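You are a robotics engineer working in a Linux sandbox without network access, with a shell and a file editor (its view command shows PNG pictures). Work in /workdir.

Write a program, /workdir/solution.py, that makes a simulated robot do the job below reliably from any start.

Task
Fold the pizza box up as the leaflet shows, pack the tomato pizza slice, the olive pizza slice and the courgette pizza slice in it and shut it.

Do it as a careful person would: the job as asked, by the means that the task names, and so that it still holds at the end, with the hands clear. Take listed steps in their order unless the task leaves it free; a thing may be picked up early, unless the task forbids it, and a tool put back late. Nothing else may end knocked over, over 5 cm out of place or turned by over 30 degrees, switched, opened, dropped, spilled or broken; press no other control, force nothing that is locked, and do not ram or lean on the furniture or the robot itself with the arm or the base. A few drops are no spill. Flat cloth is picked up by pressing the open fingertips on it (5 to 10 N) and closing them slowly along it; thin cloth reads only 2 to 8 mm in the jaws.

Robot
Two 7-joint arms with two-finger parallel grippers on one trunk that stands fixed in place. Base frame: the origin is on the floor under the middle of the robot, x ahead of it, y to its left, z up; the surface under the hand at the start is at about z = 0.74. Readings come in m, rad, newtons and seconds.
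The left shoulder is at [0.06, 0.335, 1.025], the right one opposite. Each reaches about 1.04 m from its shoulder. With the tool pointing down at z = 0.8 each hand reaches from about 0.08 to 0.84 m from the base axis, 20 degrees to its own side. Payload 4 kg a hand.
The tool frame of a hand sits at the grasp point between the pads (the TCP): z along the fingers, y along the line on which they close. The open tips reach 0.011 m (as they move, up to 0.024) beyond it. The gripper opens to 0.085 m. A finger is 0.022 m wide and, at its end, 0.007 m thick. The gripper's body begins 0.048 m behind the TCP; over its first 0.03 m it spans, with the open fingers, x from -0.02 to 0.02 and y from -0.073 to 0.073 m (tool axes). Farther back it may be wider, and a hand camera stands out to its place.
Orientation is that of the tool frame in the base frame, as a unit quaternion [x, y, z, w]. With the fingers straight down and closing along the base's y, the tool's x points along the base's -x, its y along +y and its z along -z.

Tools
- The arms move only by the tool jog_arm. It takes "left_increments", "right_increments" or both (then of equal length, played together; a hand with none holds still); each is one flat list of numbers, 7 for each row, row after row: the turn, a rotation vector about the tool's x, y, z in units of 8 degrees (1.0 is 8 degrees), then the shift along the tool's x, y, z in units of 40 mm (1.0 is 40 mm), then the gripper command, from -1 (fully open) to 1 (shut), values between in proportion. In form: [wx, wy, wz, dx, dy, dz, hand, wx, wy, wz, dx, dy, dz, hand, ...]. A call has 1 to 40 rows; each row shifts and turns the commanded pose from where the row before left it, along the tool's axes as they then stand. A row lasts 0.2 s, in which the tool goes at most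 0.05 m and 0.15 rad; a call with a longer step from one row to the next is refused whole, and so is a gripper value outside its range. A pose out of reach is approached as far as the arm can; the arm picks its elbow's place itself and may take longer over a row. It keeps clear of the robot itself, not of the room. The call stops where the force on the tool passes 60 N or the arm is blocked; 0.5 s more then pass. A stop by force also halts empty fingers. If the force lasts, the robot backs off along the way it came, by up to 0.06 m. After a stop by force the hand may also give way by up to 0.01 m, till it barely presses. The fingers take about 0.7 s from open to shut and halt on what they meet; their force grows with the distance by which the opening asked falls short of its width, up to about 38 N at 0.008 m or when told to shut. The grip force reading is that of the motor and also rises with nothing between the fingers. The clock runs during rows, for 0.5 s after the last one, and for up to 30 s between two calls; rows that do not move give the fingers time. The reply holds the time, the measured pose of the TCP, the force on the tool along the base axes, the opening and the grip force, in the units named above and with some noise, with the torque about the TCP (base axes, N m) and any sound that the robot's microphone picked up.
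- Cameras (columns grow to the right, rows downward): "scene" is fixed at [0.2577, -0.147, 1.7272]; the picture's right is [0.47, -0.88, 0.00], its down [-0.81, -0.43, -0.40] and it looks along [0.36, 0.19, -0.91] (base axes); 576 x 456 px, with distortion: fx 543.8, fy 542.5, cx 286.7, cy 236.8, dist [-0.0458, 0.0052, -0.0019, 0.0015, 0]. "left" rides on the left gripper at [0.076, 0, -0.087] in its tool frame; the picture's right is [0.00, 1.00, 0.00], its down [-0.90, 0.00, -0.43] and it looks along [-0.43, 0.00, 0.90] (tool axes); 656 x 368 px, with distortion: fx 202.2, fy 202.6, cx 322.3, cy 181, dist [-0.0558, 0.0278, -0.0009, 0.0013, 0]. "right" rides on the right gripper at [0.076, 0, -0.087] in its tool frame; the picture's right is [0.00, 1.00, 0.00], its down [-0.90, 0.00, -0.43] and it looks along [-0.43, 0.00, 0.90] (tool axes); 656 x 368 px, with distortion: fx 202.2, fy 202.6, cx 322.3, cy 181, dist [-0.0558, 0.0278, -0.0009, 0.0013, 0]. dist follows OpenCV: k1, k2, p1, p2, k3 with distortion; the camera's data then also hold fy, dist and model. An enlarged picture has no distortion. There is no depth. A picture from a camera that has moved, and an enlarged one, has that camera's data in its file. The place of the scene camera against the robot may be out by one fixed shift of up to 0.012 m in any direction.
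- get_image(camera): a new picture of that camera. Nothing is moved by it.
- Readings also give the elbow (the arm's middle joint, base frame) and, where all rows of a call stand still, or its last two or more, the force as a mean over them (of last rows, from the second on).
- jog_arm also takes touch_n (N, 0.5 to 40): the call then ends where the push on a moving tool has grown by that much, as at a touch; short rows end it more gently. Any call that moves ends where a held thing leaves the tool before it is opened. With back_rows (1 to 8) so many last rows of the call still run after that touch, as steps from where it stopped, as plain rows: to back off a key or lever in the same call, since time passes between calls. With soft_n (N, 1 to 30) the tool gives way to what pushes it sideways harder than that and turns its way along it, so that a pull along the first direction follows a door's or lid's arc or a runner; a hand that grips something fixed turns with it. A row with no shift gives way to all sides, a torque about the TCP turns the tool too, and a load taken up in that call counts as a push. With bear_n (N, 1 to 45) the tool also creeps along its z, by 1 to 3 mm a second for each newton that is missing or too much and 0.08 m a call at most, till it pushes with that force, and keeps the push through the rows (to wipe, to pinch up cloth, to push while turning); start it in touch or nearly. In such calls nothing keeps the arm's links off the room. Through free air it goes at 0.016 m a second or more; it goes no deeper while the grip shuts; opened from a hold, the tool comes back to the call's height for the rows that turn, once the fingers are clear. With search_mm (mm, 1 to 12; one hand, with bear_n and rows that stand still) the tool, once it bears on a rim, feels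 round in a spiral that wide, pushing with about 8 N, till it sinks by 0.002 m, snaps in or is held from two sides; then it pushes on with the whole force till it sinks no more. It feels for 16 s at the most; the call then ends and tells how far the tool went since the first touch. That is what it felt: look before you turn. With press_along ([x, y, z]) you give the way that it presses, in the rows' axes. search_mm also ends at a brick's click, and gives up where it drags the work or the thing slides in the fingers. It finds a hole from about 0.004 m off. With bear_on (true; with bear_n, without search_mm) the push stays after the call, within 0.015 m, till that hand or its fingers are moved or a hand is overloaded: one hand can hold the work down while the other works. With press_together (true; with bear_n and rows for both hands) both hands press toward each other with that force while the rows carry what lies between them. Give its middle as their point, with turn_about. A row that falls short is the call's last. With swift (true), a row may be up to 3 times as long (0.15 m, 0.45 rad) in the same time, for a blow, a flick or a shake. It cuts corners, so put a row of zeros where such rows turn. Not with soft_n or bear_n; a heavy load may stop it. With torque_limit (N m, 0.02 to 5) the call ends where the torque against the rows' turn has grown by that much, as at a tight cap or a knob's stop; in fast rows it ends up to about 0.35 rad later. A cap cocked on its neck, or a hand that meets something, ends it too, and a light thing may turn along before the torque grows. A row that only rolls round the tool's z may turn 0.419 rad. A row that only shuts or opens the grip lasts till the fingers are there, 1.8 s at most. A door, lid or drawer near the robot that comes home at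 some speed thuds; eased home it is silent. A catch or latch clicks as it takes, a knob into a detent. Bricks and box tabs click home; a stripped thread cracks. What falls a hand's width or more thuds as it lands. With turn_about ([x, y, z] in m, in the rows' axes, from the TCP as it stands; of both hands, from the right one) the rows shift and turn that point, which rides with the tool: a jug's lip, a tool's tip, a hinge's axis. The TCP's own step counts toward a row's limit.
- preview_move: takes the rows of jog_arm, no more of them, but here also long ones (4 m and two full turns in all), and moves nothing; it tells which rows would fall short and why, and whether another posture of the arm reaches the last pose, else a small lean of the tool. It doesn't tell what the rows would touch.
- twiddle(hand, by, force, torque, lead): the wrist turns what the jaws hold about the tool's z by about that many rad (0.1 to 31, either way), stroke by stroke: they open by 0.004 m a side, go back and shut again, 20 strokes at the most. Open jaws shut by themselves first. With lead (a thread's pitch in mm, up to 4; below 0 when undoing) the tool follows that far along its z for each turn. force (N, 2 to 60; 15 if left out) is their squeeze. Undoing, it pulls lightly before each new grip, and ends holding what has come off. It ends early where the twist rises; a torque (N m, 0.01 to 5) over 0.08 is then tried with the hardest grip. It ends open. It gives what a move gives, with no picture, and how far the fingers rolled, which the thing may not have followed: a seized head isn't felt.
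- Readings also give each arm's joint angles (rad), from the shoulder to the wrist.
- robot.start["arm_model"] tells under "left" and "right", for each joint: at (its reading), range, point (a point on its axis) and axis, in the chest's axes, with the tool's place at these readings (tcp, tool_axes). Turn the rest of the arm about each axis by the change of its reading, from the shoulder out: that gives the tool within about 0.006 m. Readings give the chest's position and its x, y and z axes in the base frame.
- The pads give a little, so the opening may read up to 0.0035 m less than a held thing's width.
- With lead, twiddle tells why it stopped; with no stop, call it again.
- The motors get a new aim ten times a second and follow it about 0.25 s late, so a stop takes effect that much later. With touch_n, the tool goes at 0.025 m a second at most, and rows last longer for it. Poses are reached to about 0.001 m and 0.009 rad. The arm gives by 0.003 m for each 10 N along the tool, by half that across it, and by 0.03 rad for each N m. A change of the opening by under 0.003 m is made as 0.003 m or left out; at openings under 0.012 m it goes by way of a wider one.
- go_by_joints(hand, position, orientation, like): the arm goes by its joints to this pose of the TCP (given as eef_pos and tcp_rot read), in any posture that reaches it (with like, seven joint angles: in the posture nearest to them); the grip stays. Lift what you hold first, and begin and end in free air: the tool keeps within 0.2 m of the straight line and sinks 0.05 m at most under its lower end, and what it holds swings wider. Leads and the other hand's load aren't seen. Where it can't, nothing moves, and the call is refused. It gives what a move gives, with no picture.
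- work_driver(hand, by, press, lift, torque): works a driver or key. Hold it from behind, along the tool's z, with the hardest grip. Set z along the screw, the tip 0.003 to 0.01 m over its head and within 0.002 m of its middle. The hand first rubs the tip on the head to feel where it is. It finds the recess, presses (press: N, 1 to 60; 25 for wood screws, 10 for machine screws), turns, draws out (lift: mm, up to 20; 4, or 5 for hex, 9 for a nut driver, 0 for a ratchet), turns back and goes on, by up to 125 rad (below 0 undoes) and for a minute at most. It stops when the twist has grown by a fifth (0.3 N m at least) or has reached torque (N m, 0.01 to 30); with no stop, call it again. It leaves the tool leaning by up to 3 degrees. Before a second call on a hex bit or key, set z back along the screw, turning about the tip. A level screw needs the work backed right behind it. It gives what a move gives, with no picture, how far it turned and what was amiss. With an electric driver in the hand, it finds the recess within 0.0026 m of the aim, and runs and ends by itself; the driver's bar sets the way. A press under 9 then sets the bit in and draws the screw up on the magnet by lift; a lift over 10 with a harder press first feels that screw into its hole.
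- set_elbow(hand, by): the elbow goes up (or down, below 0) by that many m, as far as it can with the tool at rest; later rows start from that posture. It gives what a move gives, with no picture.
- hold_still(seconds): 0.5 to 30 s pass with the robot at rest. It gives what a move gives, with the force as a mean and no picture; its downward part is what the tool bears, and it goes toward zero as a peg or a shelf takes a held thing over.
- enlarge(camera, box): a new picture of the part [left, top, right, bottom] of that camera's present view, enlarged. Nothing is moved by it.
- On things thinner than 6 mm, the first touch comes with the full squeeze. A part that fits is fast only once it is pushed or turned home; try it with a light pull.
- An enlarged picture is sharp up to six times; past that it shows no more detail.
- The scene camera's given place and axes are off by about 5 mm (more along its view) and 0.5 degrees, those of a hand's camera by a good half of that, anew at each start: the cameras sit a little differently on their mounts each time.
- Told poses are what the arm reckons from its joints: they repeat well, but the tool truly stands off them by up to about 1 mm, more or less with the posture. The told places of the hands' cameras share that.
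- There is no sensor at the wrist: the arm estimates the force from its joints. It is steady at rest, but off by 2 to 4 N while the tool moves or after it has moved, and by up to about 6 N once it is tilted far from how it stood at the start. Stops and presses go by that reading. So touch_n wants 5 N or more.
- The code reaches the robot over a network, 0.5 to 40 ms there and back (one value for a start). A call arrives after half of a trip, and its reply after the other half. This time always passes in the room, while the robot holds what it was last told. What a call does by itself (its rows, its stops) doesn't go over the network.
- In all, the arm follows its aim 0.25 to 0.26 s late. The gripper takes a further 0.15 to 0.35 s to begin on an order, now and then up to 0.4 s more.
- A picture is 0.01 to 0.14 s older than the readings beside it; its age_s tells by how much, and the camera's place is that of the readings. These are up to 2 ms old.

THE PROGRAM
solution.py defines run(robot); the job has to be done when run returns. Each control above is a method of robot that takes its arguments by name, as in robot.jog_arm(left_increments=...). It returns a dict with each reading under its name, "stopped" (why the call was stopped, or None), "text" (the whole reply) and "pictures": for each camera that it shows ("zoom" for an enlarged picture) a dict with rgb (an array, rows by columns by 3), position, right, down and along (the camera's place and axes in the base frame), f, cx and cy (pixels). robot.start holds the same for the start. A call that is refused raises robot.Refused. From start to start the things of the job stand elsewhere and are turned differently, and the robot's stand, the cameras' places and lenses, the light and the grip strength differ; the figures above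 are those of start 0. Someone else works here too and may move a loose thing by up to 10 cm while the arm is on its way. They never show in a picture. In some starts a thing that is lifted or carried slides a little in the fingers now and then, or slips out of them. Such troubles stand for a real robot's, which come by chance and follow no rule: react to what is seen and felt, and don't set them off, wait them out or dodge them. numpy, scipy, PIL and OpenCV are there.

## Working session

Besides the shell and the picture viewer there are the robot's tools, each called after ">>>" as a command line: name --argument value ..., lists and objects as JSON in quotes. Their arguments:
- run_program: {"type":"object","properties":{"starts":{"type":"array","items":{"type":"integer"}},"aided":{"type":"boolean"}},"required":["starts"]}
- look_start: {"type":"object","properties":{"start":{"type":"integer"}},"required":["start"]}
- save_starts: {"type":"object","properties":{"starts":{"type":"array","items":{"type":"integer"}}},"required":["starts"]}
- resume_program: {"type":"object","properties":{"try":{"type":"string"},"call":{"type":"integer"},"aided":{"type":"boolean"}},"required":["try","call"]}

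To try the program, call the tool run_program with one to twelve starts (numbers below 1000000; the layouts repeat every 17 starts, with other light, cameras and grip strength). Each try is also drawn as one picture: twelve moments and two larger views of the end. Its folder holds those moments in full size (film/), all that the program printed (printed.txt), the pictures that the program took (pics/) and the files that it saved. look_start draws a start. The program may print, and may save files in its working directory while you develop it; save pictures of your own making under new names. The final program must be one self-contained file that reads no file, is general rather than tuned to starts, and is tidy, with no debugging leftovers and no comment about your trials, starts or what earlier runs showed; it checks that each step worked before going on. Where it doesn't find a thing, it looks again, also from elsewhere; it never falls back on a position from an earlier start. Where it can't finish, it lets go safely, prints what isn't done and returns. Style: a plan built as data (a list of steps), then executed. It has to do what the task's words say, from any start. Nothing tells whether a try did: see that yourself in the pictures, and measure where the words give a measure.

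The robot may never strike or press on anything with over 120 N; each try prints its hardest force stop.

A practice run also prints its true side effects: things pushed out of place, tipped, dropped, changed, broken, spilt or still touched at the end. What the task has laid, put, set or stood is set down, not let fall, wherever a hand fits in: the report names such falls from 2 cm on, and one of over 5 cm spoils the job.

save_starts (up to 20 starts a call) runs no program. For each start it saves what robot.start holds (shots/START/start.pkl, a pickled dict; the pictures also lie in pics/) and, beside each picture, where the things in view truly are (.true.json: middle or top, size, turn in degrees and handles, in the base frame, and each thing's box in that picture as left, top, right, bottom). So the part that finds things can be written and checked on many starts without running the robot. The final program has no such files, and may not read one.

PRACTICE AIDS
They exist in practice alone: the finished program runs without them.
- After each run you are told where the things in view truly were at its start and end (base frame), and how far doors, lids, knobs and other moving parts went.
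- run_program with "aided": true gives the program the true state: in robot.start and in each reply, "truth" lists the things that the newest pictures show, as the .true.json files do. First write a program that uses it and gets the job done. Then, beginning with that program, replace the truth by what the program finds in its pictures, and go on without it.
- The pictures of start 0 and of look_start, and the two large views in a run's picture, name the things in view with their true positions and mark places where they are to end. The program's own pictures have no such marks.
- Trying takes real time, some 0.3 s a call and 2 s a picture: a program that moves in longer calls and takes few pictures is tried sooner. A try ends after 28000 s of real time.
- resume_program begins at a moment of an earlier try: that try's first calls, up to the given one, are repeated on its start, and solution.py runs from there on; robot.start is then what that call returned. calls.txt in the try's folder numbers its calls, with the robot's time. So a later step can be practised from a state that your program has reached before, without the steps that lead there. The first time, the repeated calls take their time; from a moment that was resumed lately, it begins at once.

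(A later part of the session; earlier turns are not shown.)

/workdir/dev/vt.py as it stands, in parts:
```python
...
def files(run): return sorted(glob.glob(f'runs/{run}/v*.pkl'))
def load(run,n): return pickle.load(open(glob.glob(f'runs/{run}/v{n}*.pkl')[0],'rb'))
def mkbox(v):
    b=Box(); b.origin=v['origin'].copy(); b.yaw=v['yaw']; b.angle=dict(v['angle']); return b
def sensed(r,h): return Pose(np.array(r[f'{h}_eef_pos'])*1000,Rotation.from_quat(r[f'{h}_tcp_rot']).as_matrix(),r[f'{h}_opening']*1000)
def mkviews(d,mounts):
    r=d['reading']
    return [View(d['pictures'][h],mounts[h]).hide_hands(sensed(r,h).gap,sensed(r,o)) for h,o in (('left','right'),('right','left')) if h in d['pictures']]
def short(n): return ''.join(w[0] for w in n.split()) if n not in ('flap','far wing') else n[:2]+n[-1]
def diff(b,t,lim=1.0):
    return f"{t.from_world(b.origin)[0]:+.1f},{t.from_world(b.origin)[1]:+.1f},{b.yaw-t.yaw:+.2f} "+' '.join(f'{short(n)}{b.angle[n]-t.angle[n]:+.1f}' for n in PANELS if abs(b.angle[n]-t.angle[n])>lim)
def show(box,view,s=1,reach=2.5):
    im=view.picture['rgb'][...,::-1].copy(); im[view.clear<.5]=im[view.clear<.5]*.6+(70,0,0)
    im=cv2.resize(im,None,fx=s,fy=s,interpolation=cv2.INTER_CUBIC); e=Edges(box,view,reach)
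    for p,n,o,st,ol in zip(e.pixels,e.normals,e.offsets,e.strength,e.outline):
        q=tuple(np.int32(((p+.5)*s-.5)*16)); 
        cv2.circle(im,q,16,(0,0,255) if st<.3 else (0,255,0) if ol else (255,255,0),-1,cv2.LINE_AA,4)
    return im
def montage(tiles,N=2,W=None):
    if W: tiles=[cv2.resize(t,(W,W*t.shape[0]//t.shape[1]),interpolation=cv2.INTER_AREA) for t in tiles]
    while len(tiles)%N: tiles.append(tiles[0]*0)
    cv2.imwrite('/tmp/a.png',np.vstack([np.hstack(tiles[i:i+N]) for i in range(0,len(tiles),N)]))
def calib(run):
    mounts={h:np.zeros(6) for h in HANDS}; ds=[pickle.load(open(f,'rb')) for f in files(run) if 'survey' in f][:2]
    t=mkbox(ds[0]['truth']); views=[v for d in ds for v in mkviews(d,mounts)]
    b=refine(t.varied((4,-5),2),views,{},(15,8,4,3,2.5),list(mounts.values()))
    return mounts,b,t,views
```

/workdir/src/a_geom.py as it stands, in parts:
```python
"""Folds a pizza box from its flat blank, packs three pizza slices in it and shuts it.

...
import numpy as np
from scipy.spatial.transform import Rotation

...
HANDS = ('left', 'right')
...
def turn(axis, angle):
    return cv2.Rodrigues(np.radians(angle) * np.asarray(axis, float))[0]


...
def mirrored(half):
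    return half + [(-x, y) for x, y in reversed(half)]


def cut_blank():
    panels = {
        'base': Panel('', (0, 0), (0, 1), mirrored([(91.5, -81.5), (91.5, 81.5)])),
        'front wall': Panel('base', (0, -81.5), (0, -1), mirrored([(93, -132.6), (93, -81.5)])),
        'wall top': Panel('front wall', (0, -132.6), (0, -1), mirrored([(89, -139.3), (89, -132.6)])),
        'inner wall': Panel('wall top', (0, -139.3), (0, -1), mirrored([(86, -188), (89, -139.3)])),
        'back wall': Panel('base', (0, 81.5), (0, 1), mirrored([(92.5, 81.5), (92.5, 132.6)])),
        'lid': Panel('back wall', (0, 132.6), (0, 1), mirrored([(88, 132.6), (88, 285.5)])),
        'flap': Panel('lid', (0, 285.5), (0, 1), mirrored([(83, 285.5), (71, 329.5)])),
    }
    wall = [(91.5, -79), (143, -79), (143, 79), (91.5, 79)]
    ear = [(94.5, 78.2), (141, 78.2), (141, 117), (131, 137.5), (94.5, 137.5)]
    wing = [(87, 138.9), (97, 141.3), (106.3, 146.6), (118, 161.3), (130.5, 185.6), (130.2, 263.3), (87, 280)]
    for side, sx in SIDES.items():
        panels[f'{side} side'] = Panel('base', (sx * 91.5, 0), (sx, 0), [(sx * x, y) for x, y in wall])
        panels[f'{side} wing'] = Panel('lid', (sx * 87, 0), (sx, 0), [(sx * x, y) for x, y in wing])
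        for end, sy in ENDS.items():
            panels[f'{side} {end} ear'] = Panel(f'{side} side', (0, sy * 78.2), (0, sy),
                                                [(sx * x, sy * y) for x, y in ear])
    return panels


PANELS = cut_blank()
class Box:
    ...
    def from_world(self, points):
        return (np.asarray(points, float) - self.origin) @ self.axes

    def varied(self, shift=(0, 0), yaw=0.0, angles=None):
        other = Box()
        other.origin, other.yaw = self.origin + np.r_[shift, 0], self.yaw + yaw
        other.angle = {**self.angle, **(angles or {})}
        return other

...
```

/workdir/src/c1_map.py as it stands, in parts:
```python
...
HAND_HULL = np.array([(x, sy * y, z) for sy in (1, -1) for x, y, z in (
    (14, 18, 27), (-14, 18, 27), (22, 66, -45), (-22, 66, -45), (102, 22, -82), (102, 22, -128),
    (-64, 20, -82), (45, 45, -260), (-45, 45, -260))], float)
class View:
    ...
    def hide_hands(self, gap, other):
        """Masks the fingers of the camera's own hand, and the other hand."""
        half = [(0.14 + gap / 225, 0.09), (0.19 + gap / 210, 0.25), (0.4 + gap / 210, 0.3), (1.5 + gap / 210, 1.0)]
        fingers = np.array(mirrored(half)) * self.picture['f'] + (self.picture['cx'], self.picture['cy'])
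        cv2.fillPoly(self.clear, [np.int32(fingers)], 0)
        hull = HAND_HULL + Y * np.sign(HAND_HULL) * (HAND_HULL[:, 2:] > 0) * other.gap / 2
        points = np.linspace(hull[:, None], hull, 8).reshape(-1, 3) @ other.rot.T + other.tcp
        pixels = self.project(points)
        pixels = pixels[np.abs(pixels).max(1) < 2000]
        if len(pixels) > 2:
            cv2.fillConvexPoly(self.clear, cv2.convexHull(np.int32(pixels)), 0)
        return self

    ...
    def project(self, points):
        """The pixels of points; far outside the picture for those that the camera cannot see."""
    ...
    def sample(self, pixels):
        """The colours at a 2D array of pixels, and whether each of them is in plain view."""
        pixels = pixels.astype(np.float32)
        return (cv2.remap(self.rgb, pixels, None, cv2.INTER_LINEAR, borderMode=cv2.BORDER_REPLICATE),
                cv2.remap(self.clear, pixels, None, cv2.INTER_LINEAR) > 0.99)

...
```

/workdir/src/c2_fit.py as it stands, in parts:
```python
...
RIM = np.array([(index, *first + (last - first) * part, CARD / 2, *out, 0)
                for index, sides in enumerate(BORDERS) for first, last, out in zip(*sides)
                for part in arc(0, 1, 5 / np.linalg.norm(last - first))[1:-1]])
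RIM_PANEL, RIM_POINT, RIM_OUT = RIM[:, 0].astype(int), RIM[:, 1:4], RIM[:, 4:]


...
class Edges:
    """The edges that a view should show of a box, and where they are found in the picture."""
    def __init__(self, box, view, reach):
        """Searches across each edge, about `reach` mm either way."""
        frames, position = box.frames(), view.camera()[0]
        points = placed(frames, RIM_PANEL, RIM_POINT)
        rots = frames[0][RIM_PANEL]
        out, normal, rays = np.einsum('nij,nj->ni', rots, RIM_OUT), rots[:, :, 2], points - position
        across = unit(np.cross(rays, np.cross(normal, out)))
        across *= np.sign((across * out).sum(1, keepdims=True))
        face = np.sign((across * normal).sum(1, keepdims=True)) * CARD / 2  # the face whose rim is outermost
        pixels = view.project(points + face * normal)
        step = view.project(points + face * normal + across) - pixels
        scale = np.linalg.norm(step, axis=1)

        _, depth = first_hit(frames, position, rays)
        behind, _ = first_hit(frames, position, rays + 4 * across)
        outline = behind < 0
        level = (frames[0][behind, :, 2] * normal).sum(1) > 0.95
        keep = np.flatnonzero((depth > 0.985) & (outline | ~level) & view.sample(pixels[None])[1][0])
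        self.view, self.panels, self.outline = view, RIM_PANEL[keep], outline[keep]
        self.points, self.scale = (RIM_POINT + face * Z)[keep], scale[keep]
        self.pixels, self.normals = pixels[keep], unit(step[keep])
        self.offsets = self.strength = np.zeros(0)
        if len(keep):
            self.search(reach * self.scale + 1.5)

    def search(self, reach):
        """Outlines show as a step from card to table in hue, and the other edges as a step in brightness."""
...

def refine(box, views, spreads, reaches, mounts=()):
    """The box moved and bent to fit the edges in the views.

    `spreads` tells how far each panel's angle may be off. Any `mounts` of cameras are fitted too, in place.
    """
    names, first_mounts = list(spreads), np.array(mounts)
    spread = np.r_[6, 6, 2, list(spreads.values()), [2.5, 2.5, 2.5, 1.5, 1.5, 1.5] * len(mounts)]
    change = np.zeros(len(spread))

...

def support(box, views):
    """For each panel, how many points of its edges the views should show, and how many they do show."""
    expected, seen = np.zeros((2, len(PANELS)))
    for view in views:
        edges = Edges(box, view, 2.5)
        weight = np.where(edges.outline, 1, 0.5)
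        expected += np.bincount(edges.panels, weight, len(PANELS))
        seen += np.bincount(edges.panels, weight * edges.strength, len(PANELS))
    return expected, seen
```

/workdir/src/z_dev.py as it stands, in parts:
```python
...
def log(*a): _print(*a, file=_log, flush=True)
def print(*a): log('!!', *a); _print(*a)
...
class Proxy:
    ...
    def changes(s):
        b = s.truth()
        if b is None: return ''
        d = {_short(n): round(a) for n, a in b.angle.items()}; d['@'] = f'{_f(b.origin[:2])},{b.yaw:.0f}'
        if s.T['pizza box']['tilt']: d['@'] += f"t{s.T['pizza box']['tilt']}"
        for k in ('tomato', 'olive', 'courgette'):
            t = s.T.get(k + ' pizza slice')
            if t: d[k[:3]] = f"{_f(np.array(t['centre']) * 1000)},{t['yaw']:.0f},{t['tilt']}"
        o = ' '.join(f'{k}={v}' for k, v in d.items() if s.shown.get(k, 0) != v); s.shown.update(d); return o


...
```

View /tmp/a.png

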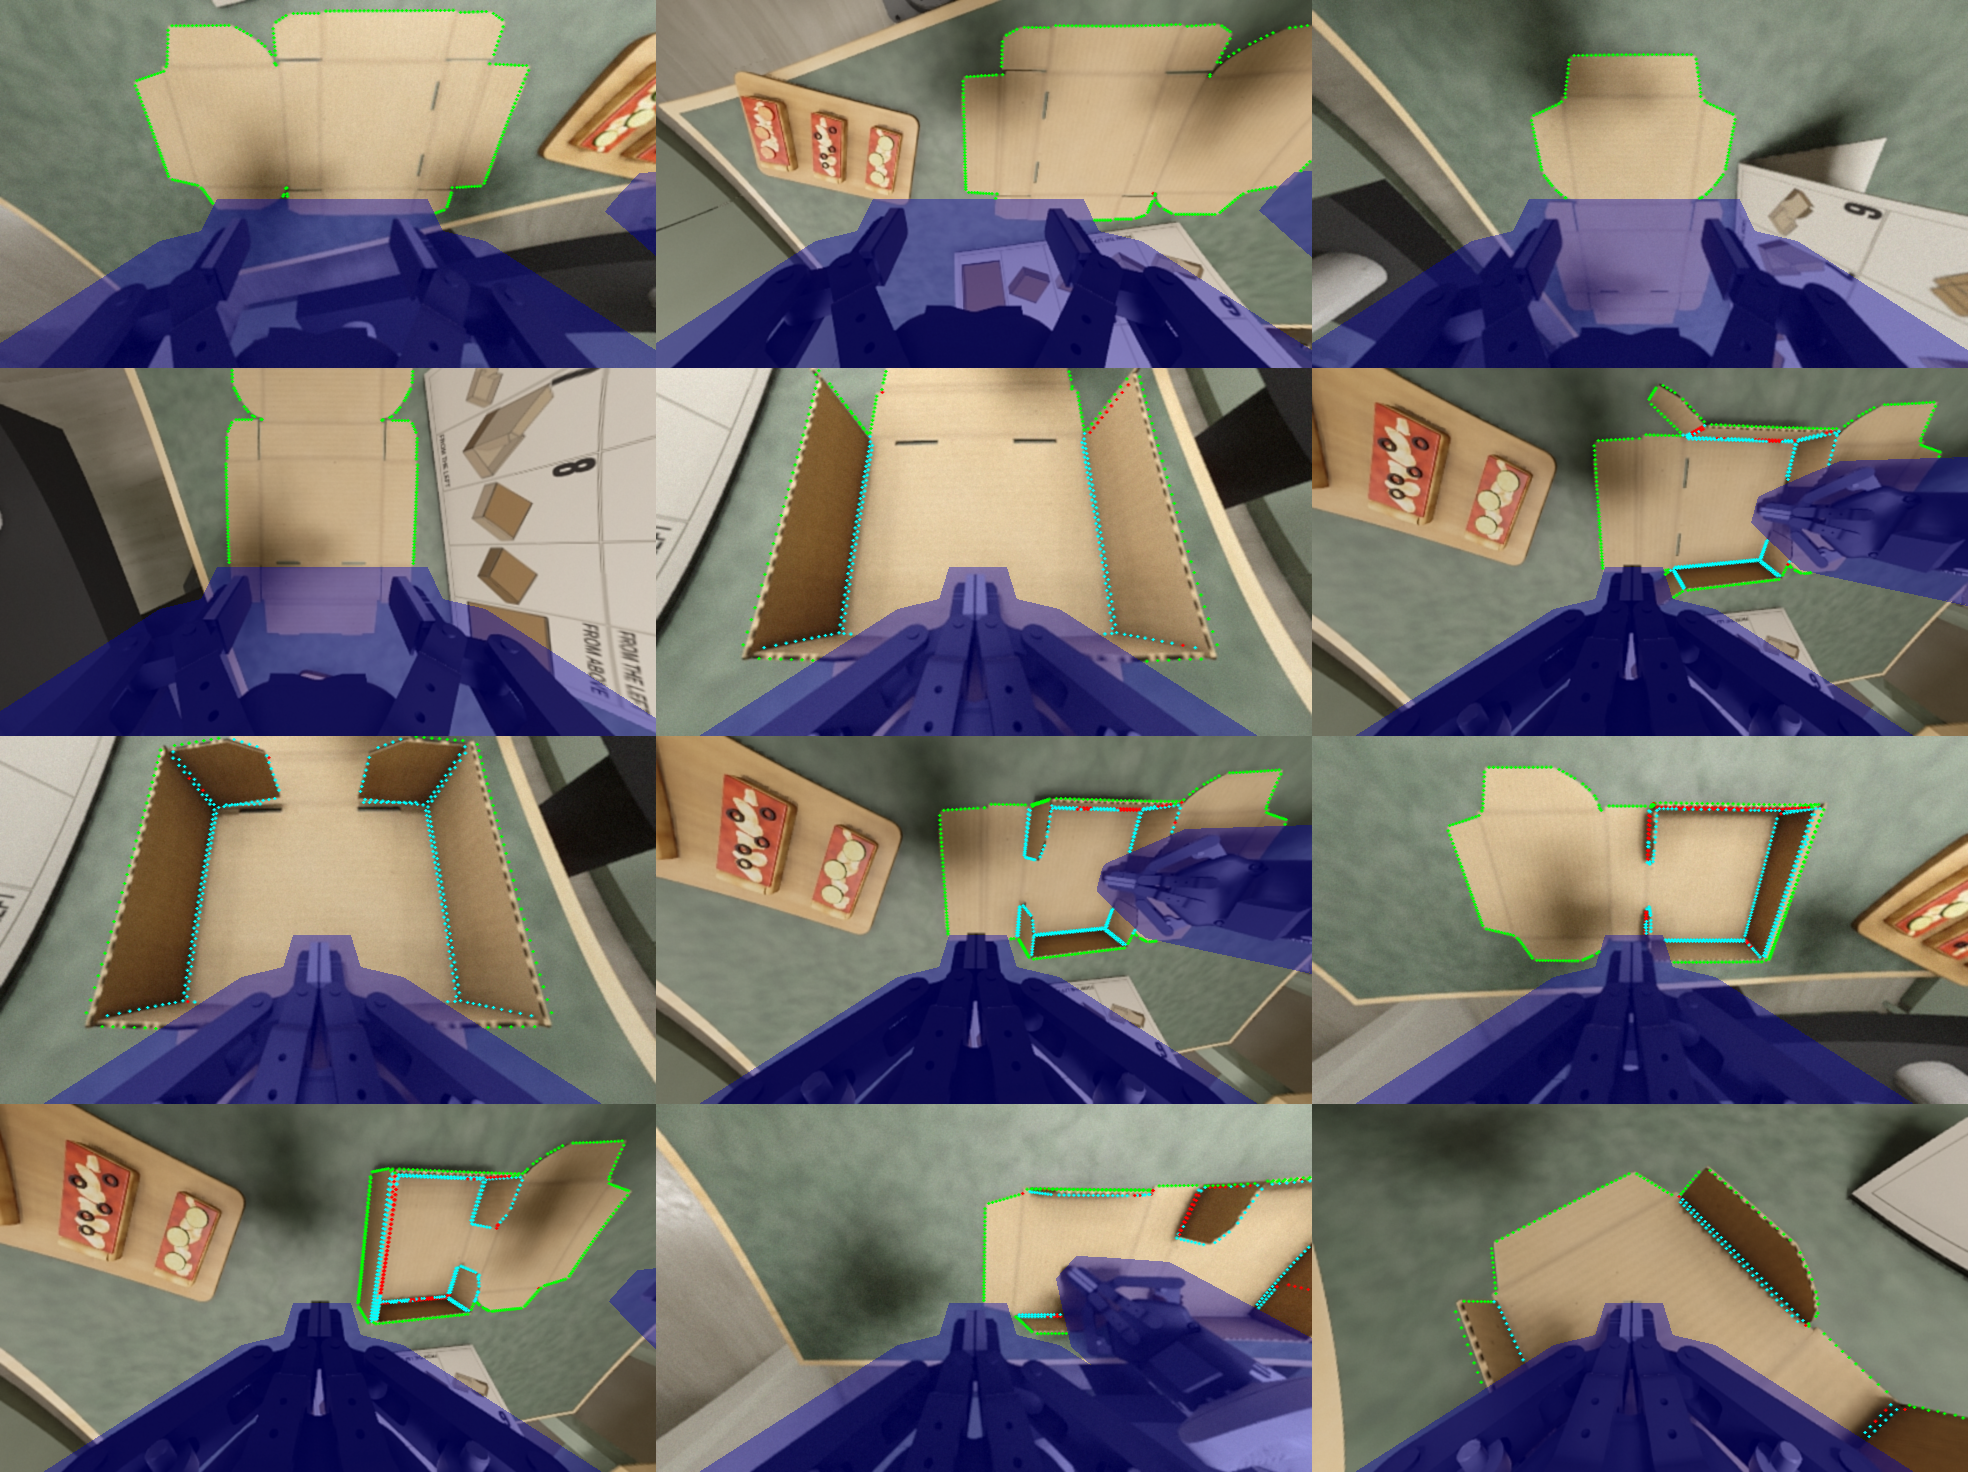

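```bash
cd /workdir; python3 - <<'E'
p='src/c1_map.py'; s=open(p).read()
a=s.index('        half = [(0.14'); b=s.index('        hull = HAND_HULL')
s=s[:a]+'''        wide = gap / 215
        half = [(max(wide - 0.12, 0), 0.68), (max(wide - 0.12, 0), 0.06), (0.1 + wide, 0.06), (0.18 + wide, 0.25),
                (0.4 + wide, 0.3), (1.5 + wide, 1.0)]
        fingers = np.array(mirrored(half)) * self.picture['f'] + (self.picture['cx'], self.picture['cy'])
        cv2.fillPoly(self.clear, [np.int32(fingers)], 0)
'''+s[b:]
open(p,'w').write(s)
E
cat > /tmp/t2.py <<'E'
exec(open('/workdir/dev/vt.py').read())
from collections import defaultdict
R=defaultdict(list); tiles=[]
for run in ('051_start0','057_start2','057_start9'):
    mounts,b,t,views=calib(run); print(run,mounts,diff(b,t))
    for f in files(run)[:7]:
        d=pickle.load(open(f,'rb')); t=mkbox(d['truth'])
        if max(map(abs,t.angle.values()))>2: continue
        vs=mkviews(d,mounts); b=refine(t,vs,{},(5,3,2.5)); print('   ',f[-16:],diff(b,t))
        for v in vs:
            e=Edges(b,v,4)
            for pa,pt,o,st,sc in zip(e.panels,e.points,e.offsets,e.strength,e.scale):
                if st>.5:
                    fi,la,out=BORDERS[pa]; k=np.abs(((pt[:2]-fi)*out).sum(1)).argmin(); R[(list(PANELS)[pa],k,tuple(fi[k]),tuple(la[k]))].append(o/sc)
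for k,v in sorted(R.items()): 
    if len(v)>30: print(k[0],np.array(k[2]),np.array(k[3]),len(v),'%.2f'%np.median(v),np.percentile(v,[20,80]))
E
python3 /tmp/t2.py
```

```text
051_start0 {'left': array([ 3.8,  0.4, -4.6, -0.1,  2.2,  1.1]), 'right': array([-0.5, -0.3,  1. ,  0.9,  0. ,  0.5])} -0.5,-0.8,+0.15 
    /v005_survey.pkl -0.5,-0.8,+0.17 
    /v010_survey.pkl -0.4,-0.9,+0.16 
    t0/v013_look.pkl -0.4,-0.9,+0.16 
    t0/v020_look.pkl -0.3,-1.5,-0.20 
    t0/v027_look.pkl +0.0,-1.4,+0.07 
    t0/v032_look.pkl +0.4,-1.9,+0.36 
    t0/v039_look.pkl -0.5,-0.9,-0.21 
057_start2 {'left': array([ 1.1, -0.7,  2.7, -1.2,  0.4,  0.3]), 'right': array([ 2.6,  1. ,  1.5,  0.1, -0.6,  1. ])} +1.0,+0.3,+0.10 
    /v005_survey.pkl +1.0,+0.4,+0.12 
    /v010_survey.pkl +0.9,+0.2,+0.11 
    t2/v013_look.pkl +0.8,+0.2,+0.10 
    t2/v020_look.pkl +0.9,-0.3,+0.22 
    t2/v027_look.pkl +0.9,-0.5,-0.15 
    t2/v032_look.pkl +1.0,+0.3,-0.04 
    t2/v037_look.pkl +1.4,+0.2,-0.04 
057_start9 {'left': array([ 2.2, -2.1,  1. , -0.9,  0.4,  0.8]), 'right': array([ 2.6,  2.4, -0.7, -0.1, -0.2, -0.8])} +0.7,-0.2,+0.05 
    /v005_survey.pkl +0.8,-0.1,+0.06 
    /v010_survey.pkl +0.5,-0.2,+0.05 
    t9/v013_look.pkl +0.4,-0.3,+0.02 
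    t9/v020_look.pkl +0.4,-1.0,+0.44 
    t9/v027_look.pkl +0.9,-0.8,+0.19 
    t9/v032_look.pkl +0.4,+0.2,+0.02 
    t9/v037_look.pkl +0.7,-0.6,-0.12 
far back ear [141.   78.2] [141. 117.] 144 0.00 [-0.5  0. ]
far back ear [141. 117.] [131.  137.5] 96 0.00 [0. 0.]
far back ear [131.  137.5] [ 94.5 137.5] 147 0.00 [-1.4  0.6]
far front ear [141.  -78.2] [ 141. -117.] 134 0.00 [-0.1  0. ]
far front ear [ 141. -117.] [ 131.  -137.5] 72 0.00 [-0.4  0. ]
far front ear [ 131.  -137.5] [  94.5 -137.5] 150 0.00 [-0.6  0.6]
far side [143. -79.] [143.  79.] 771 0.00 [-0.5  0. ]
far wing [ 97.  141.3] [106.3 146.6] 35 -1.49 [-2.4 -1.3]
far wing [106.3 146.6] [118.  161.3] 86 -1.44 [-1.5 -0.7]
far wing [118.  161.3] [130.5 185.6] 151 -0.72 [-1.3 -0.7]
far wing [130.5 185.6] [130.2 263.3] 428 0.00 [0. 0.]
far wing [130.2 263.3] [ 87. 280.] 234 0.00 [0.  0.6]
flap [ 83.  285.5] [ 71.  329.5] 225 0.00 [0. 0.]
flap [ 71.  329.5] [-71.  329.5] 647 0.00 [-0.4  0. ]
flap [-71.  329.5] [-83.  285.5] 207 0.00 [-0.5  0. ]
inner wall [  86. -188.] [  89.  -139.3] 172 0.00 [0. 0.]
inner wall [ -89.  -139.3] [ -86. -188.] 198 0.00 [-0.6  0.3]
inner wall [ -86. -188.] [  86. -188.] 590 0.75 [0.  2.5]
lid [ 88.  132.6] [ 88.  285.5] 47 0.00 [0.  0.6]
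lid [ 88.  285.5] [-88.  285.5] 32 1.46 [1.3 2.2]
lid [-88.  285.5] [-88.  132.6] 47 0.00 [-0.4  0.6]
near back ear [-141.    78.2] [-141.  117.] 137 0.00 [0. 0.]
near back ear [-141.  117.] [-131.   137.5] 99 0.00 [-0.1  0.1]
near back ear [-131.   137.5] [-94.5 137.5] 173 0.00 [-1.4  0. ]
near front ear [-141.   -78.2] [-141. -117.] 79 0.00 [0. 0.]
near front ear [-141. -117.] [-131.  -137.5] 45 0.00 [-0.6  0.7]
near front ear [-131.  -137.5] [ -94.5 -137.5] 149 0.00 [-0.9  0.6]
near side [-143.  -79.] [-143.   79.] 518 0.00 [-0.6  0. ]
near wing [-97.  141.3] [-106.3  146.6] 43 -1.35 [-2.  -0.8]
near wing [-106.3  146.6] [-118.   161.3] 96 -0.95 [-1.5 -0.7]
near wing [-118.   161.3] [-130.5  185.6] 158 -0.69 [-0.9 -0.4]
near wing [-130.5  185.6] [-130.2  263.3] 347 0.00 [0. 0.]
near wing [-130.2  263.3] [-87. 280.] 204 0.00 [0. 0.]
```

```bash
cd /workdir; cat > /tmp/t3.py <<'E'
exec(open('/workdir/dev/vt.py').read())
tiles=[]
for run,cal in (('055_start0','051_start0'),('056_start0','051_start0'),('057_start2',)*2,('057_start9',)*2):
    mounts=calib(cal)[0]
    for f in files(run):
        d=pickle.load(open(f,'rb'))
        if d['tag']=='held' or d['n']<260: continue
        v=mkviews(d,mounts)[1]; r=sensed(d['reading'],'right')
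        for k in ('tomato','olive','courgette'):
            t=d['things'][k+' pizza slice']; c=np.array(t['centre'])*1000
            uv=v.project(c)
            if not(150<uv[0]<500 and 30<uv[1]<190) or (d['tag']=='slice')!=(c[2]>757): continue
            g=np.dstack([*np.mgrid[-65:65:.5,-32:32:.5],np.zeros((260,128))+2])@turn(Z,t['yaw']).T+c
            col,cl=v.sample(v.project(g)); im=np.uint8(np.clip(col[...,::-1]*1.2,0,255))
            cv2.rectangle(im,(22,30),(106,230),(0,255,0),1)
            l=np.log(col); red=(l[...,0]-l[...,1])-(l[...,1]-l[...,2])
            tiles.append(np.vstack([im,np.uint8(np.clip(128+red*300,0,255))[...,None].repeat(3,2)]))
print(len(tiles)); montage(tiles[::2][:30],15)
E
python3 /tmp/t3.py
```

```text
72
```

View /tmp/a.png

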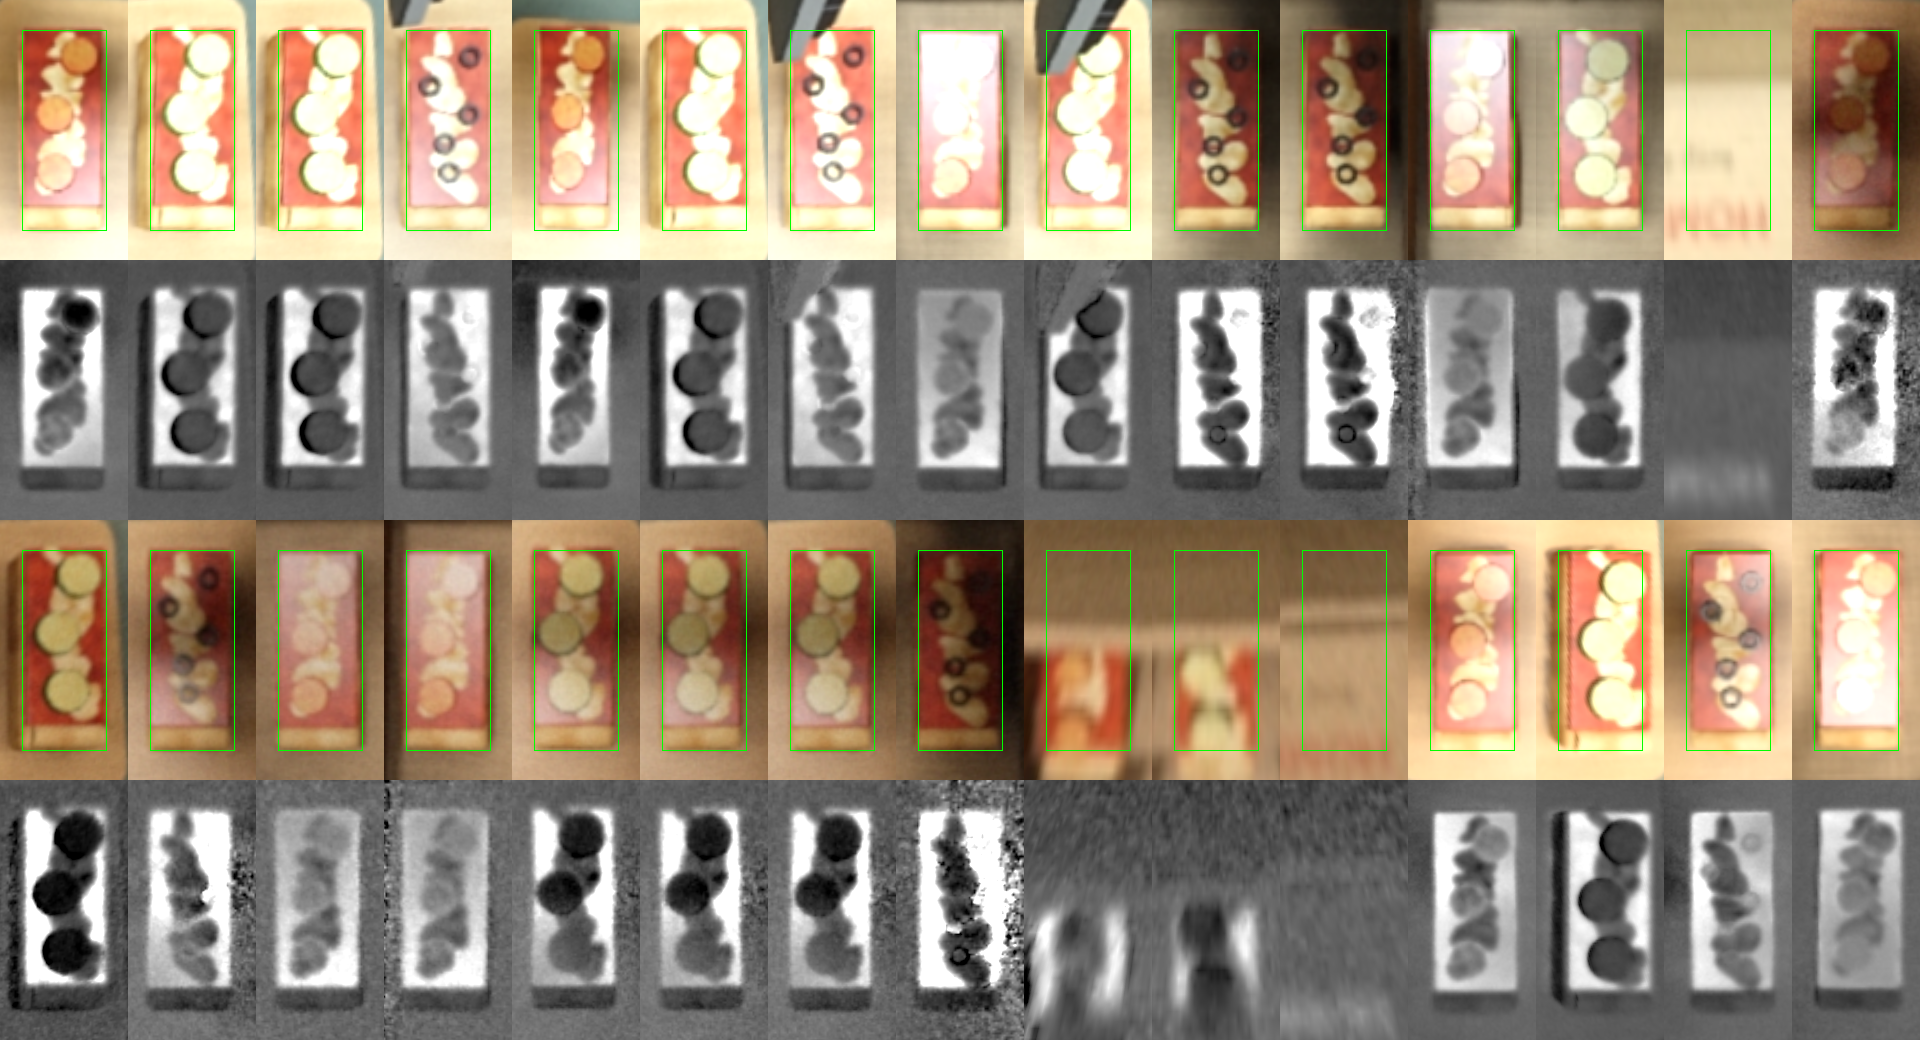

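```bash
cd /workdir; python3 - <<'E'
p='src/a_geom.py'; s=open(p).read()
s=s.replace("wing = [(87, 138.9), (97, 141.3), (106.3, 146.6), (118, 161.3), (130.5, 185.6), (130.2, 263.3), (87, 280)]",
"wing = [(87, 139.5), (96.5, 142.6), (105.2, 147.8), (117, 162), (130.2, 186), (130.2, 263.3), (87, 280)]")
open(p,'w').write(s)
p='src/c2_fit.py'; s=open(p).read()
s=s.replace('''RIM_PANEL, RIM_POINT, RIM_OUT = RIM[:, 0].astype(int), RIM[:, 1:4], RIM[:, 4:]
''','''RIM = RIM[(RIM[:, 2] > -187.9) | (np.abs(np.abs(RIM[:, 1]) - 50.5) > 20)]  # the tabs are left out
RIM_PANEL, RIM_POINT, RIM_OUT = RIM[:, 0].astype(int), RIM[:, 1:4], RIM[:, 4:]
''')
s=s.replace("keep = np.flatnonzero((depth > 0.985) & (outline | ~level) &","wanted = outline | (~level & (reach < 5))  # from far off, only outlines can be told apart\n        keep = np.flatnonzero((depth > 0.985) & wanted &")
a=s.index('def refine('); b=s.index('def support(')
s=s[:a]+'''class Mounts:
    """How the hands' cameras sit off their told places and axes, and how well that is known."""

    def __init__(self):
        self.values = np.zeros((2, 6))
        self.certainty = np.diag(np.tile([2.5, 2.5, 3.5, 1.5, 1.5, 1.5], 2) ** -2.0)


def refine(box, views, spreads, reaches, mounts=None):
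    """The box moved and bent to fit the edges in the views.

    `spreads` tells how far each panel's angle may be off. With `mounts`, those are bettered as well.
    """
    names, count = list(spreads), 3 + len(spreads)
    prior = np.diag(np.r_[6, 6, 2, list(spreads.values())] ** -2.0)
    if mounts:
        prior, first = block_diag(prior, mounts.certainty), mounts.values.copy()
    change = np.zeros(len(prior))

    def changed(by):
        if mounts:
            mounts.values[:] = first + by[count:].reshape(2, 6)
        return box.varied(by[:2], by[2], {name: box.angle[name] + part for name, part in zip(names, by[3:])})

    def misses(by):
        frames = changed(by).frames()
        return np.concatenate([edges.misses(frames) for edges in found])

    for reach in reaches:
        found = [Edges(changed(change), view, reach) for view in views]
        miss = misses(change)
        slope = np.array([misses(change + 0.1 * way) - miss for way in np.eye(len(change))]).T / 0.1
        limit = np.concatenate([0.5 + edges.scale * reach / 4 for edges in found])
        trust = np.concatenate([edges.trust for edges in found])
        step = np.zeros(len(change))
        for _ in range(6):
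            weighted = slope.T * trust / (1 + ((miss + slope @ step) / limit) ** 2)
            step = -np.linalg.solve(weighted @ slope + prior, weighted @ miss + prior @ change)
        change += step
    if mounts:
        mounts.certainty = np.linalg.inv(np.linalg.inv(weighted @ slope + prior)[count:, count:])
    return changed(change)


'''+s[b:]
s=s.replace('''            self.search(reach * self.scale + 1.5)
''','''            self.search(reach * self.scale + 1.5)
        self.trust = self.strength / ((0.6 + 0.4 * self.scale) * np.where(self.outline, 1, 2.5)) ** 2 / 8
''')
s+='''

def merit(box, views):
    expected, seen = support(box, views)
    return seen.sum() - 0.6 * expected.sum()


def scan_angles(box, views, names):
    """Tries the named panels at all angles, the first two together and then each by itself."""
    def best(options):
        return max((box.varied(angles=angles) for angles in options), key=lambda option: merit(option, views))

    if len(names) > 1 and PANELS[names[1]].parent == names[0] and 'side' not in names[0]:
        box = best({names[0]: first, names[1]: second} for first in range(0, 97, 8) for second in range(0, 97, 8))
    for name in names * min(len(names), 2):
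        box = best({name: angle} for angle in range(-72 if 'ear' in name else 0, 140, 4))
    return box
'''
open(p,'w').write(s)
p='src/a_geom.py'; s=open(p).read()
s=s.replace("from scipy.spatial.transform","from scipy.linalg import block_diag\nfrom scipy.spatial.transform")
open(p,'w').write(s)
p='dev/vt.py'; s=open(p).read()
a=s.index('def calib(')
s=s[:a]+'''def calib(run):
    M=Mounts(); mounts=dict(zip(HANDS,M.values)); ds=[pickle.load(open(f,'rb')) for f in files(run) if 'survey' in f][:2]
    t=mkbox(ds[0]['truth']); views=[v for d in ds for v in mkviews(d,mounts)]
    b=refine(t.varied((4,-5),2),views,{},(15,8,4,3,2.5),M); mounts['M']=M
    return mounts,b,t,views
'''
open(p,'w').write(s)
E
cat > /tmp/t4.py <<'E'
exec(open('/workdir/dev/vt.py').read())
import re
EXP={2:{'near side':93,'near front ear':-40,'near back ear':-40},3:{'far side':93,'far front ear':-40,'far back ear':-40},4:{'far back ear':88},5:{'near back ear':88},6:{'near front ear':88},7:{'far front ear':88},
 10:{'inner wall':31},11:{'front wall':89.5,'wall top':93.5,'inner wall':86},13:{'near wing':94},14:{'far wing':94},15:{'flap':54},16:{'lid':15},17:{'back wall':43,'lid':18},22:{'back wall':88,'lid':93,'flap':87}}
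K=int(os.environ.get('K',0)); V=os.environ.get('V')
for run in sys.argv[1:]:
    mounts,b,t,views=calib(run); M=mounts['M']
    heads=[(int(a),int(c)) for a,c in re.findall(r'== (\d+) .*call (\d+)',open(f'runs/{run}/log.txt').read())]+[(99,int(files(run)[-1].split('/v')[-1][:3]))]
    errs=[]
    for f in files(run)[2:]:
        d=pickle.load(open(f,'rb')); n=d['n']
        if d['tag']!='look': continue
        k=max(i for i,(s,c) in enumerate(heads[:-1]) if c<n); step=heads[k][0]; post=heads[k+1][1]==n
        t=mkbox(d['truth']); vs=mkviews(d,mounts); exp=EXP.get(step,{}) if post else {}
        if step in (1,12) and post: b.origin,b.yaw=d['belief']['origin'].copy(),d['belief']['yaw']
        t0=time.time(); opts=[]
        for seed in ([b.varied(angles=exp)]+[b]*bool(exp)):
            sp={k:(8 if k in exp else 3) for k,a in seed.angle.items() if abs(a)>.5 or k in exp}
            opts.append(refine(seed,vs,sp,(18,9,4,3,2.5)))
        ms=[merit(o,vs) for o in opts]; b=opts[int(np.argmax(ms))]
        if K and step<=K:
            sp={k:3 for k,a in b.angle.items() if abs(a)>.5}; b=refine(b,vs,sp,(2.5,2.5),M)
        e,s=support(b,vs); errs.append([*t.from_world(b.origin)[:2],b.yaw-t.yaw])
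        if V: print(n,step,f'{e.sum():.0f}:{s.sum()/e.sum():.2f}',*([np.array(ms).round()] if exp else []),*[f'{short(k)}{e[i]:.0f}:{s[i]/max(e[i],1):.2f}' for i,k in enumerate(PANELS) if k in exp],'|',diff(b,t,1.5))
    errs=np.array(errs); print(run,'mean',errs.mean(0).round(2).tolist(),'sd',errs.std(0).round(2).tolist(),'max',np.abs(errs).max(0).round(2).tolist(),M.values.ravel())
E
V=1 python3 /tmp/t4.py 057_start2; for K in 0 3 9 22; do K=$K python3 /tmp/t4.py 051_start0 057_start2 057_start9; done
```

```text
13 0 285:0.91 | +0.8,+0.1,+0.12 
20 1 263:0.88 | +0.7,-0.3,+0.23 
27 1 273:0.98 | +0.8,-0.5,-0.15 
32 2 411:0.98 | +1.1,+0.2,+0.02 
37 2 327:0.98 | +1.4,+0.1,+0.03 
52 2 519:0.89 [149. 101.] ns110:0.90 nfe26:0.83 nbe58:0.88 | +1.3,+0.4,+0.20 
68 3 634:0.91 [195. 120.] fs116:0.90 ffe31:0.82 fbe34:0.86 | +1.6,+0.4,+0.04 
77 4 615:0.91 [193. 144.] fbe44:0.91 | +1.7,+0.0,+0.20 
86 5 622:0.90 [185. 123.] nbe45:0.85 | +1.3,+0.3,-0.13 
93 6 610:0.87 | +0.8,+0.4,+0.03 
98 6 542:0.90 | +0.8,+1.1,+0.12 
106 6 532:0.91 [167. 122.] nfe40:0.94 | +1.0,+1.4,+0.05 
115 7 543:0.89 [160. 121.] ffe44:0.93 | +0.5,+1.4,-0.01 nbe+1.9
123 8 564:0.88 | +0.7,+1.5,-0.05 nbe+2.2
131 9 566:0.82 | +0.3,+1.6,+0.13 nbe+2.5 fbe+1.7
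140 10 378:0.79 [74. 72.] iw66:0.73 | +0.6,+0.9,+0.03 nbe+2.4 fbe+1.9
168 11 950:0.81 [203.  25.] fw116:0.97 wt91:0.84 iw53:0.57 | +0.6,+1.2,+0.07 fw-1.6 nfe-3.8 nbe+1.8 ffe-3.7
173 13 256:0.97 | +2.3,+0.4,+0.33 fw-1.6 nfe-3.8 ffe-3.7
178 13 252:0.98 | +2.1,+0.0,+0.29 fw-1.6 nfe-3.8 ffe-3.7
192 13 306:0.95 [106.  53.] nw76:0.93 | +1.5,+0.1,-0.09 fw-1.6 nfe-3.8 ffe-3.7
199 14 344:0.91 | +0.5,-0.2,-0.16 nw+1.7 nfe-3.7 ffe-3.7
204 14 307:0.92 | +0.8,-0.3,-0.06 wt-1.6 nfe-3.7 ffe-3.7
219 14 374:0.88 [106.  55.] fag95:0.87 | +0.4,-0.3,-0.15 wt-1.8 nfe-3.7 ffe-3.7
232 15 322:0.73 [43.  1.] flp124:0.74 | +0.9,-0.9,-0.10 wt-1.8 flp-2.7 nfe-3.7 ffe-3.7
239 16 672:0.78 | -1.2,+0.7,-0.35 wt-1.8 flp-2.6 nfe-3.7 ffe-3.6
244 16 508:0.82 | -0.6,+0.8,-0.29 wt-1.9 flp-3.7 nfe-5.0 ffe-5.2
250 16 403:0.85 [100.  18.] l42:0.76 | -1.0,+0.9,+0.02 wt-1.9 flp-3.4 nfe-5.6 ffe-5.4
264 17 292:0.77 [ 48. -10.] bw34:0.55 l0:0.00 | +0.8,+0.7,-0.06 flp-3.6 nfe-5.6 ffe-5.4
290 18 302:0.75 | +0.7,+0.6,-0.02 bw-2.1 flp-3.6 nfe-5.6 ffe-5.4
316 19 296:0.78 | +0.5,+0.6,+0.11 bw-2.4 flp-3.6 nfe-5.6 ffe-5.4
326 20 304:0.82 | +0.8,+1.0,+0.13 bw-2.5 flp-3.6 nfe-5.6 ffe-5.4
345 21 20:0.44 | +0.5,+3.0,+0.47 bw-2.5 flp-3.6 nfe-5.6 ffe-5.4
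363 21 20:0.35 | +0.5,+2.7,+0.39 bw-2.5 flp-3.6 nfe-5.6 ffe-5.4
391 21 302:0.79 | +0.6,+1.1,+0.15 bw-2.8 flp-3.6 nfe-5.6 ffe-5.4
397 22 699:0.67 | +0.4,+1.8,+0.06 l+2.0 flp-3.5 nfe-6.0 ffe-5.9
414 22 730:0.74 [105. -64.] bw87:0.54 l182:0.67 flp52:0.67 | +0.6,+0.8,+0.24 bw+5.3 l-9.6 nfe-5.9 nbe+1.6 fag+1.5 ffe-6.8
057_start2 mean [0.75, 0.65, 0.05] sd [0.69, 0.82, 0.17] max [2.27, 2.97, 0.47] [ 0.6 -0.6  2.8 -1.2  0.7  0.4  2.5  0.6  1.4 -0.2 -0.6  0.9]
051_start0 mean [1.4, 1.85, -0.22] sd [12.06, 14.12, 2.73] max [49.34, 50.19, 9.62] [ 3.5  0.4 -4.6 -0.2  2.4  1.2 -0.6 -0.6  0.9  0.7  0.   0.5]
057_start2 mean [0.75, 0.65, 0.05] sd [0.69, 0.82, 0.17] max [2.27, 2.97, 0.47] [ 0.6 -0.6  2.8 -1.2  0.7  0.4  2.5  0.6  1.4 -0.2 -0.6  0.9]
057_start9 mean [0.42, 0.16, -0.04] sd [0.81, 0.68, 0.21] max [2.64, 1.22, 0.64] [ 1.8 -1.9  1.1 -0.9  0.8  0.8  2.5  2.1 -0.9 -0.4 -0.2 -0.9]
051_start0 mean [1.19, 2.82, -0.19] sd [12.08, 14.78, 2.73] max [48.9, 50.58, 9.64] [ 2.8  0.7 -4.5 -0.1  3.   1.3 -0.9  0.3  1.1  1.3  0.1  0.4]
057_start2 mean [0.81, 0.65, 0.03] sd [0.71, 0.86, 0.17] max [2.27, 2.86, 0.43] [ 0.8 -0.5  2.8 -1.   0.7  0.3  2.8  0.7  1.2 -0.4 -0.7  1. ]
057_start9 mean [0.57, 0.33, -0.0] sd [0.87, 1.25, 0.21] max [2.84, 5.37, 0.63] [ 2.1 -2.2  1.  -1.   0.7  0.4  2.5  3.5 -0.8  0.2 -0.1 -1.2]
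051_start0 mean [1.4, 1.6, -0.28] sd [11.99, 14.04, 2.65] max [48.9, 49.84, 9.64] [ 2.8 -0.1 -4.7 -0.8  3.1  1.4 -1.2  0.   1.1  1.2  0.3  0.5]
057_start2 mean [0.76, 0.75, 0.01] sd [0.6, 0.99, 0.19] max [1.71, 4.18, 0.51] [ 1.3 -1.1  2.5 -1.6  0.5  0.5  2.5  0.3  1.3 -0.5 -0.8  1.3]
057_start9 mean [0.45, 0.12, -0.0] sd [0.67, 0.65, 0.2] max [1.95, 1.65, 0.61] [ 2.2 -2.7  0.8 -1.4  0.7  0.6  2.4  3.1 -0.7  0.1 -0.2 -1.3]
051_start0 mean [1.53, 1.51, -0.31] sd [11.87, 13.84, 2.64] max [48.9, 47.44, 9.64] [ 2.8 -0.3 -4.8 -0.9  3.   1.6 -1.4 -0.1  1.1  1.1  0.3  0.4]
057_start2 mean [0.7, 0.75, 0.01] sd [0.61, 1.14, 0.21] max [1.69, 4.87, 0.66] [ 1.  -1.2  2.4 -1.6  0.6  0.6  2.5  0.6  1.3 -0.3 -0.9  1.3]
057_start9 mean [0.55, 0.08, 0.01] sd [0.86, 0.74, 0.2] max [3.44, 1.97, 0.61] [ 2.1 -2.7  0.8 -1.5  0.6  0.7  2.5  3.4 -0.6  0.2 -0.3 -1.4]
```

```bash
cd /workdir; cat > /tmp/t5.py <<'E'
exec(open('/workdir/dev/vt.py').read())
tiles=[]
for run,cal in (('056_start0','051_start0'),('057_start2',)*2,('057_start9',)*2):
    mounts=calib(cal)[0]; d=pickle.load(open(files(run)[-1],'rb')); t=mkbox(d['truth']); vs=mkviews(d,mounts)
    b=refine(t,vs,{},(4,3,2.5)); print(diff(b,t),t.angle['back wall'],t.angle['lid'])
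    print([round(merit(b.varied(angles={'lid':l}),vs)) for l in range(70,100,2)])
    print(diff(refine(b.varied(angles={'lid':93,'back wall':88}),vs,{'lid':4,'back wall':1},(9,4,3,2.5)),t,.3))
    tiles+=[show(b,vs[0],3)[120:720,720:1600],show(b,vs[1],3)[220:820,540:1420]]
montage(tiles,2,800)
E
python3 /tmp/t5.py
```

```text
-0.4,-0.3,+0.09  87.7 94.5
[-51, -39, -81, -54, -53, -50, -34, 4, 61, 70, 75, 64, 126, 126, 109]
-0.7,+0.0,+0.14 l-8.3
+1.0,+0.2,+0.21  87.5 92.9
[-37, -20, -41, -46, -35, -29, -12, 10, 87, 126, 133, 144, 148, 127, 124]
+1.1,+0.9,+0.31 bw+0.5 l-6.8
+0.3,+0.3,+0.12  87.6 93.4
[-36, -15, -51, -41, -31, -24, -8, 20, 96, 119, 117, 103, 159, 136, 133]
+0.2,+0.8,+0.17 l-7.2
```

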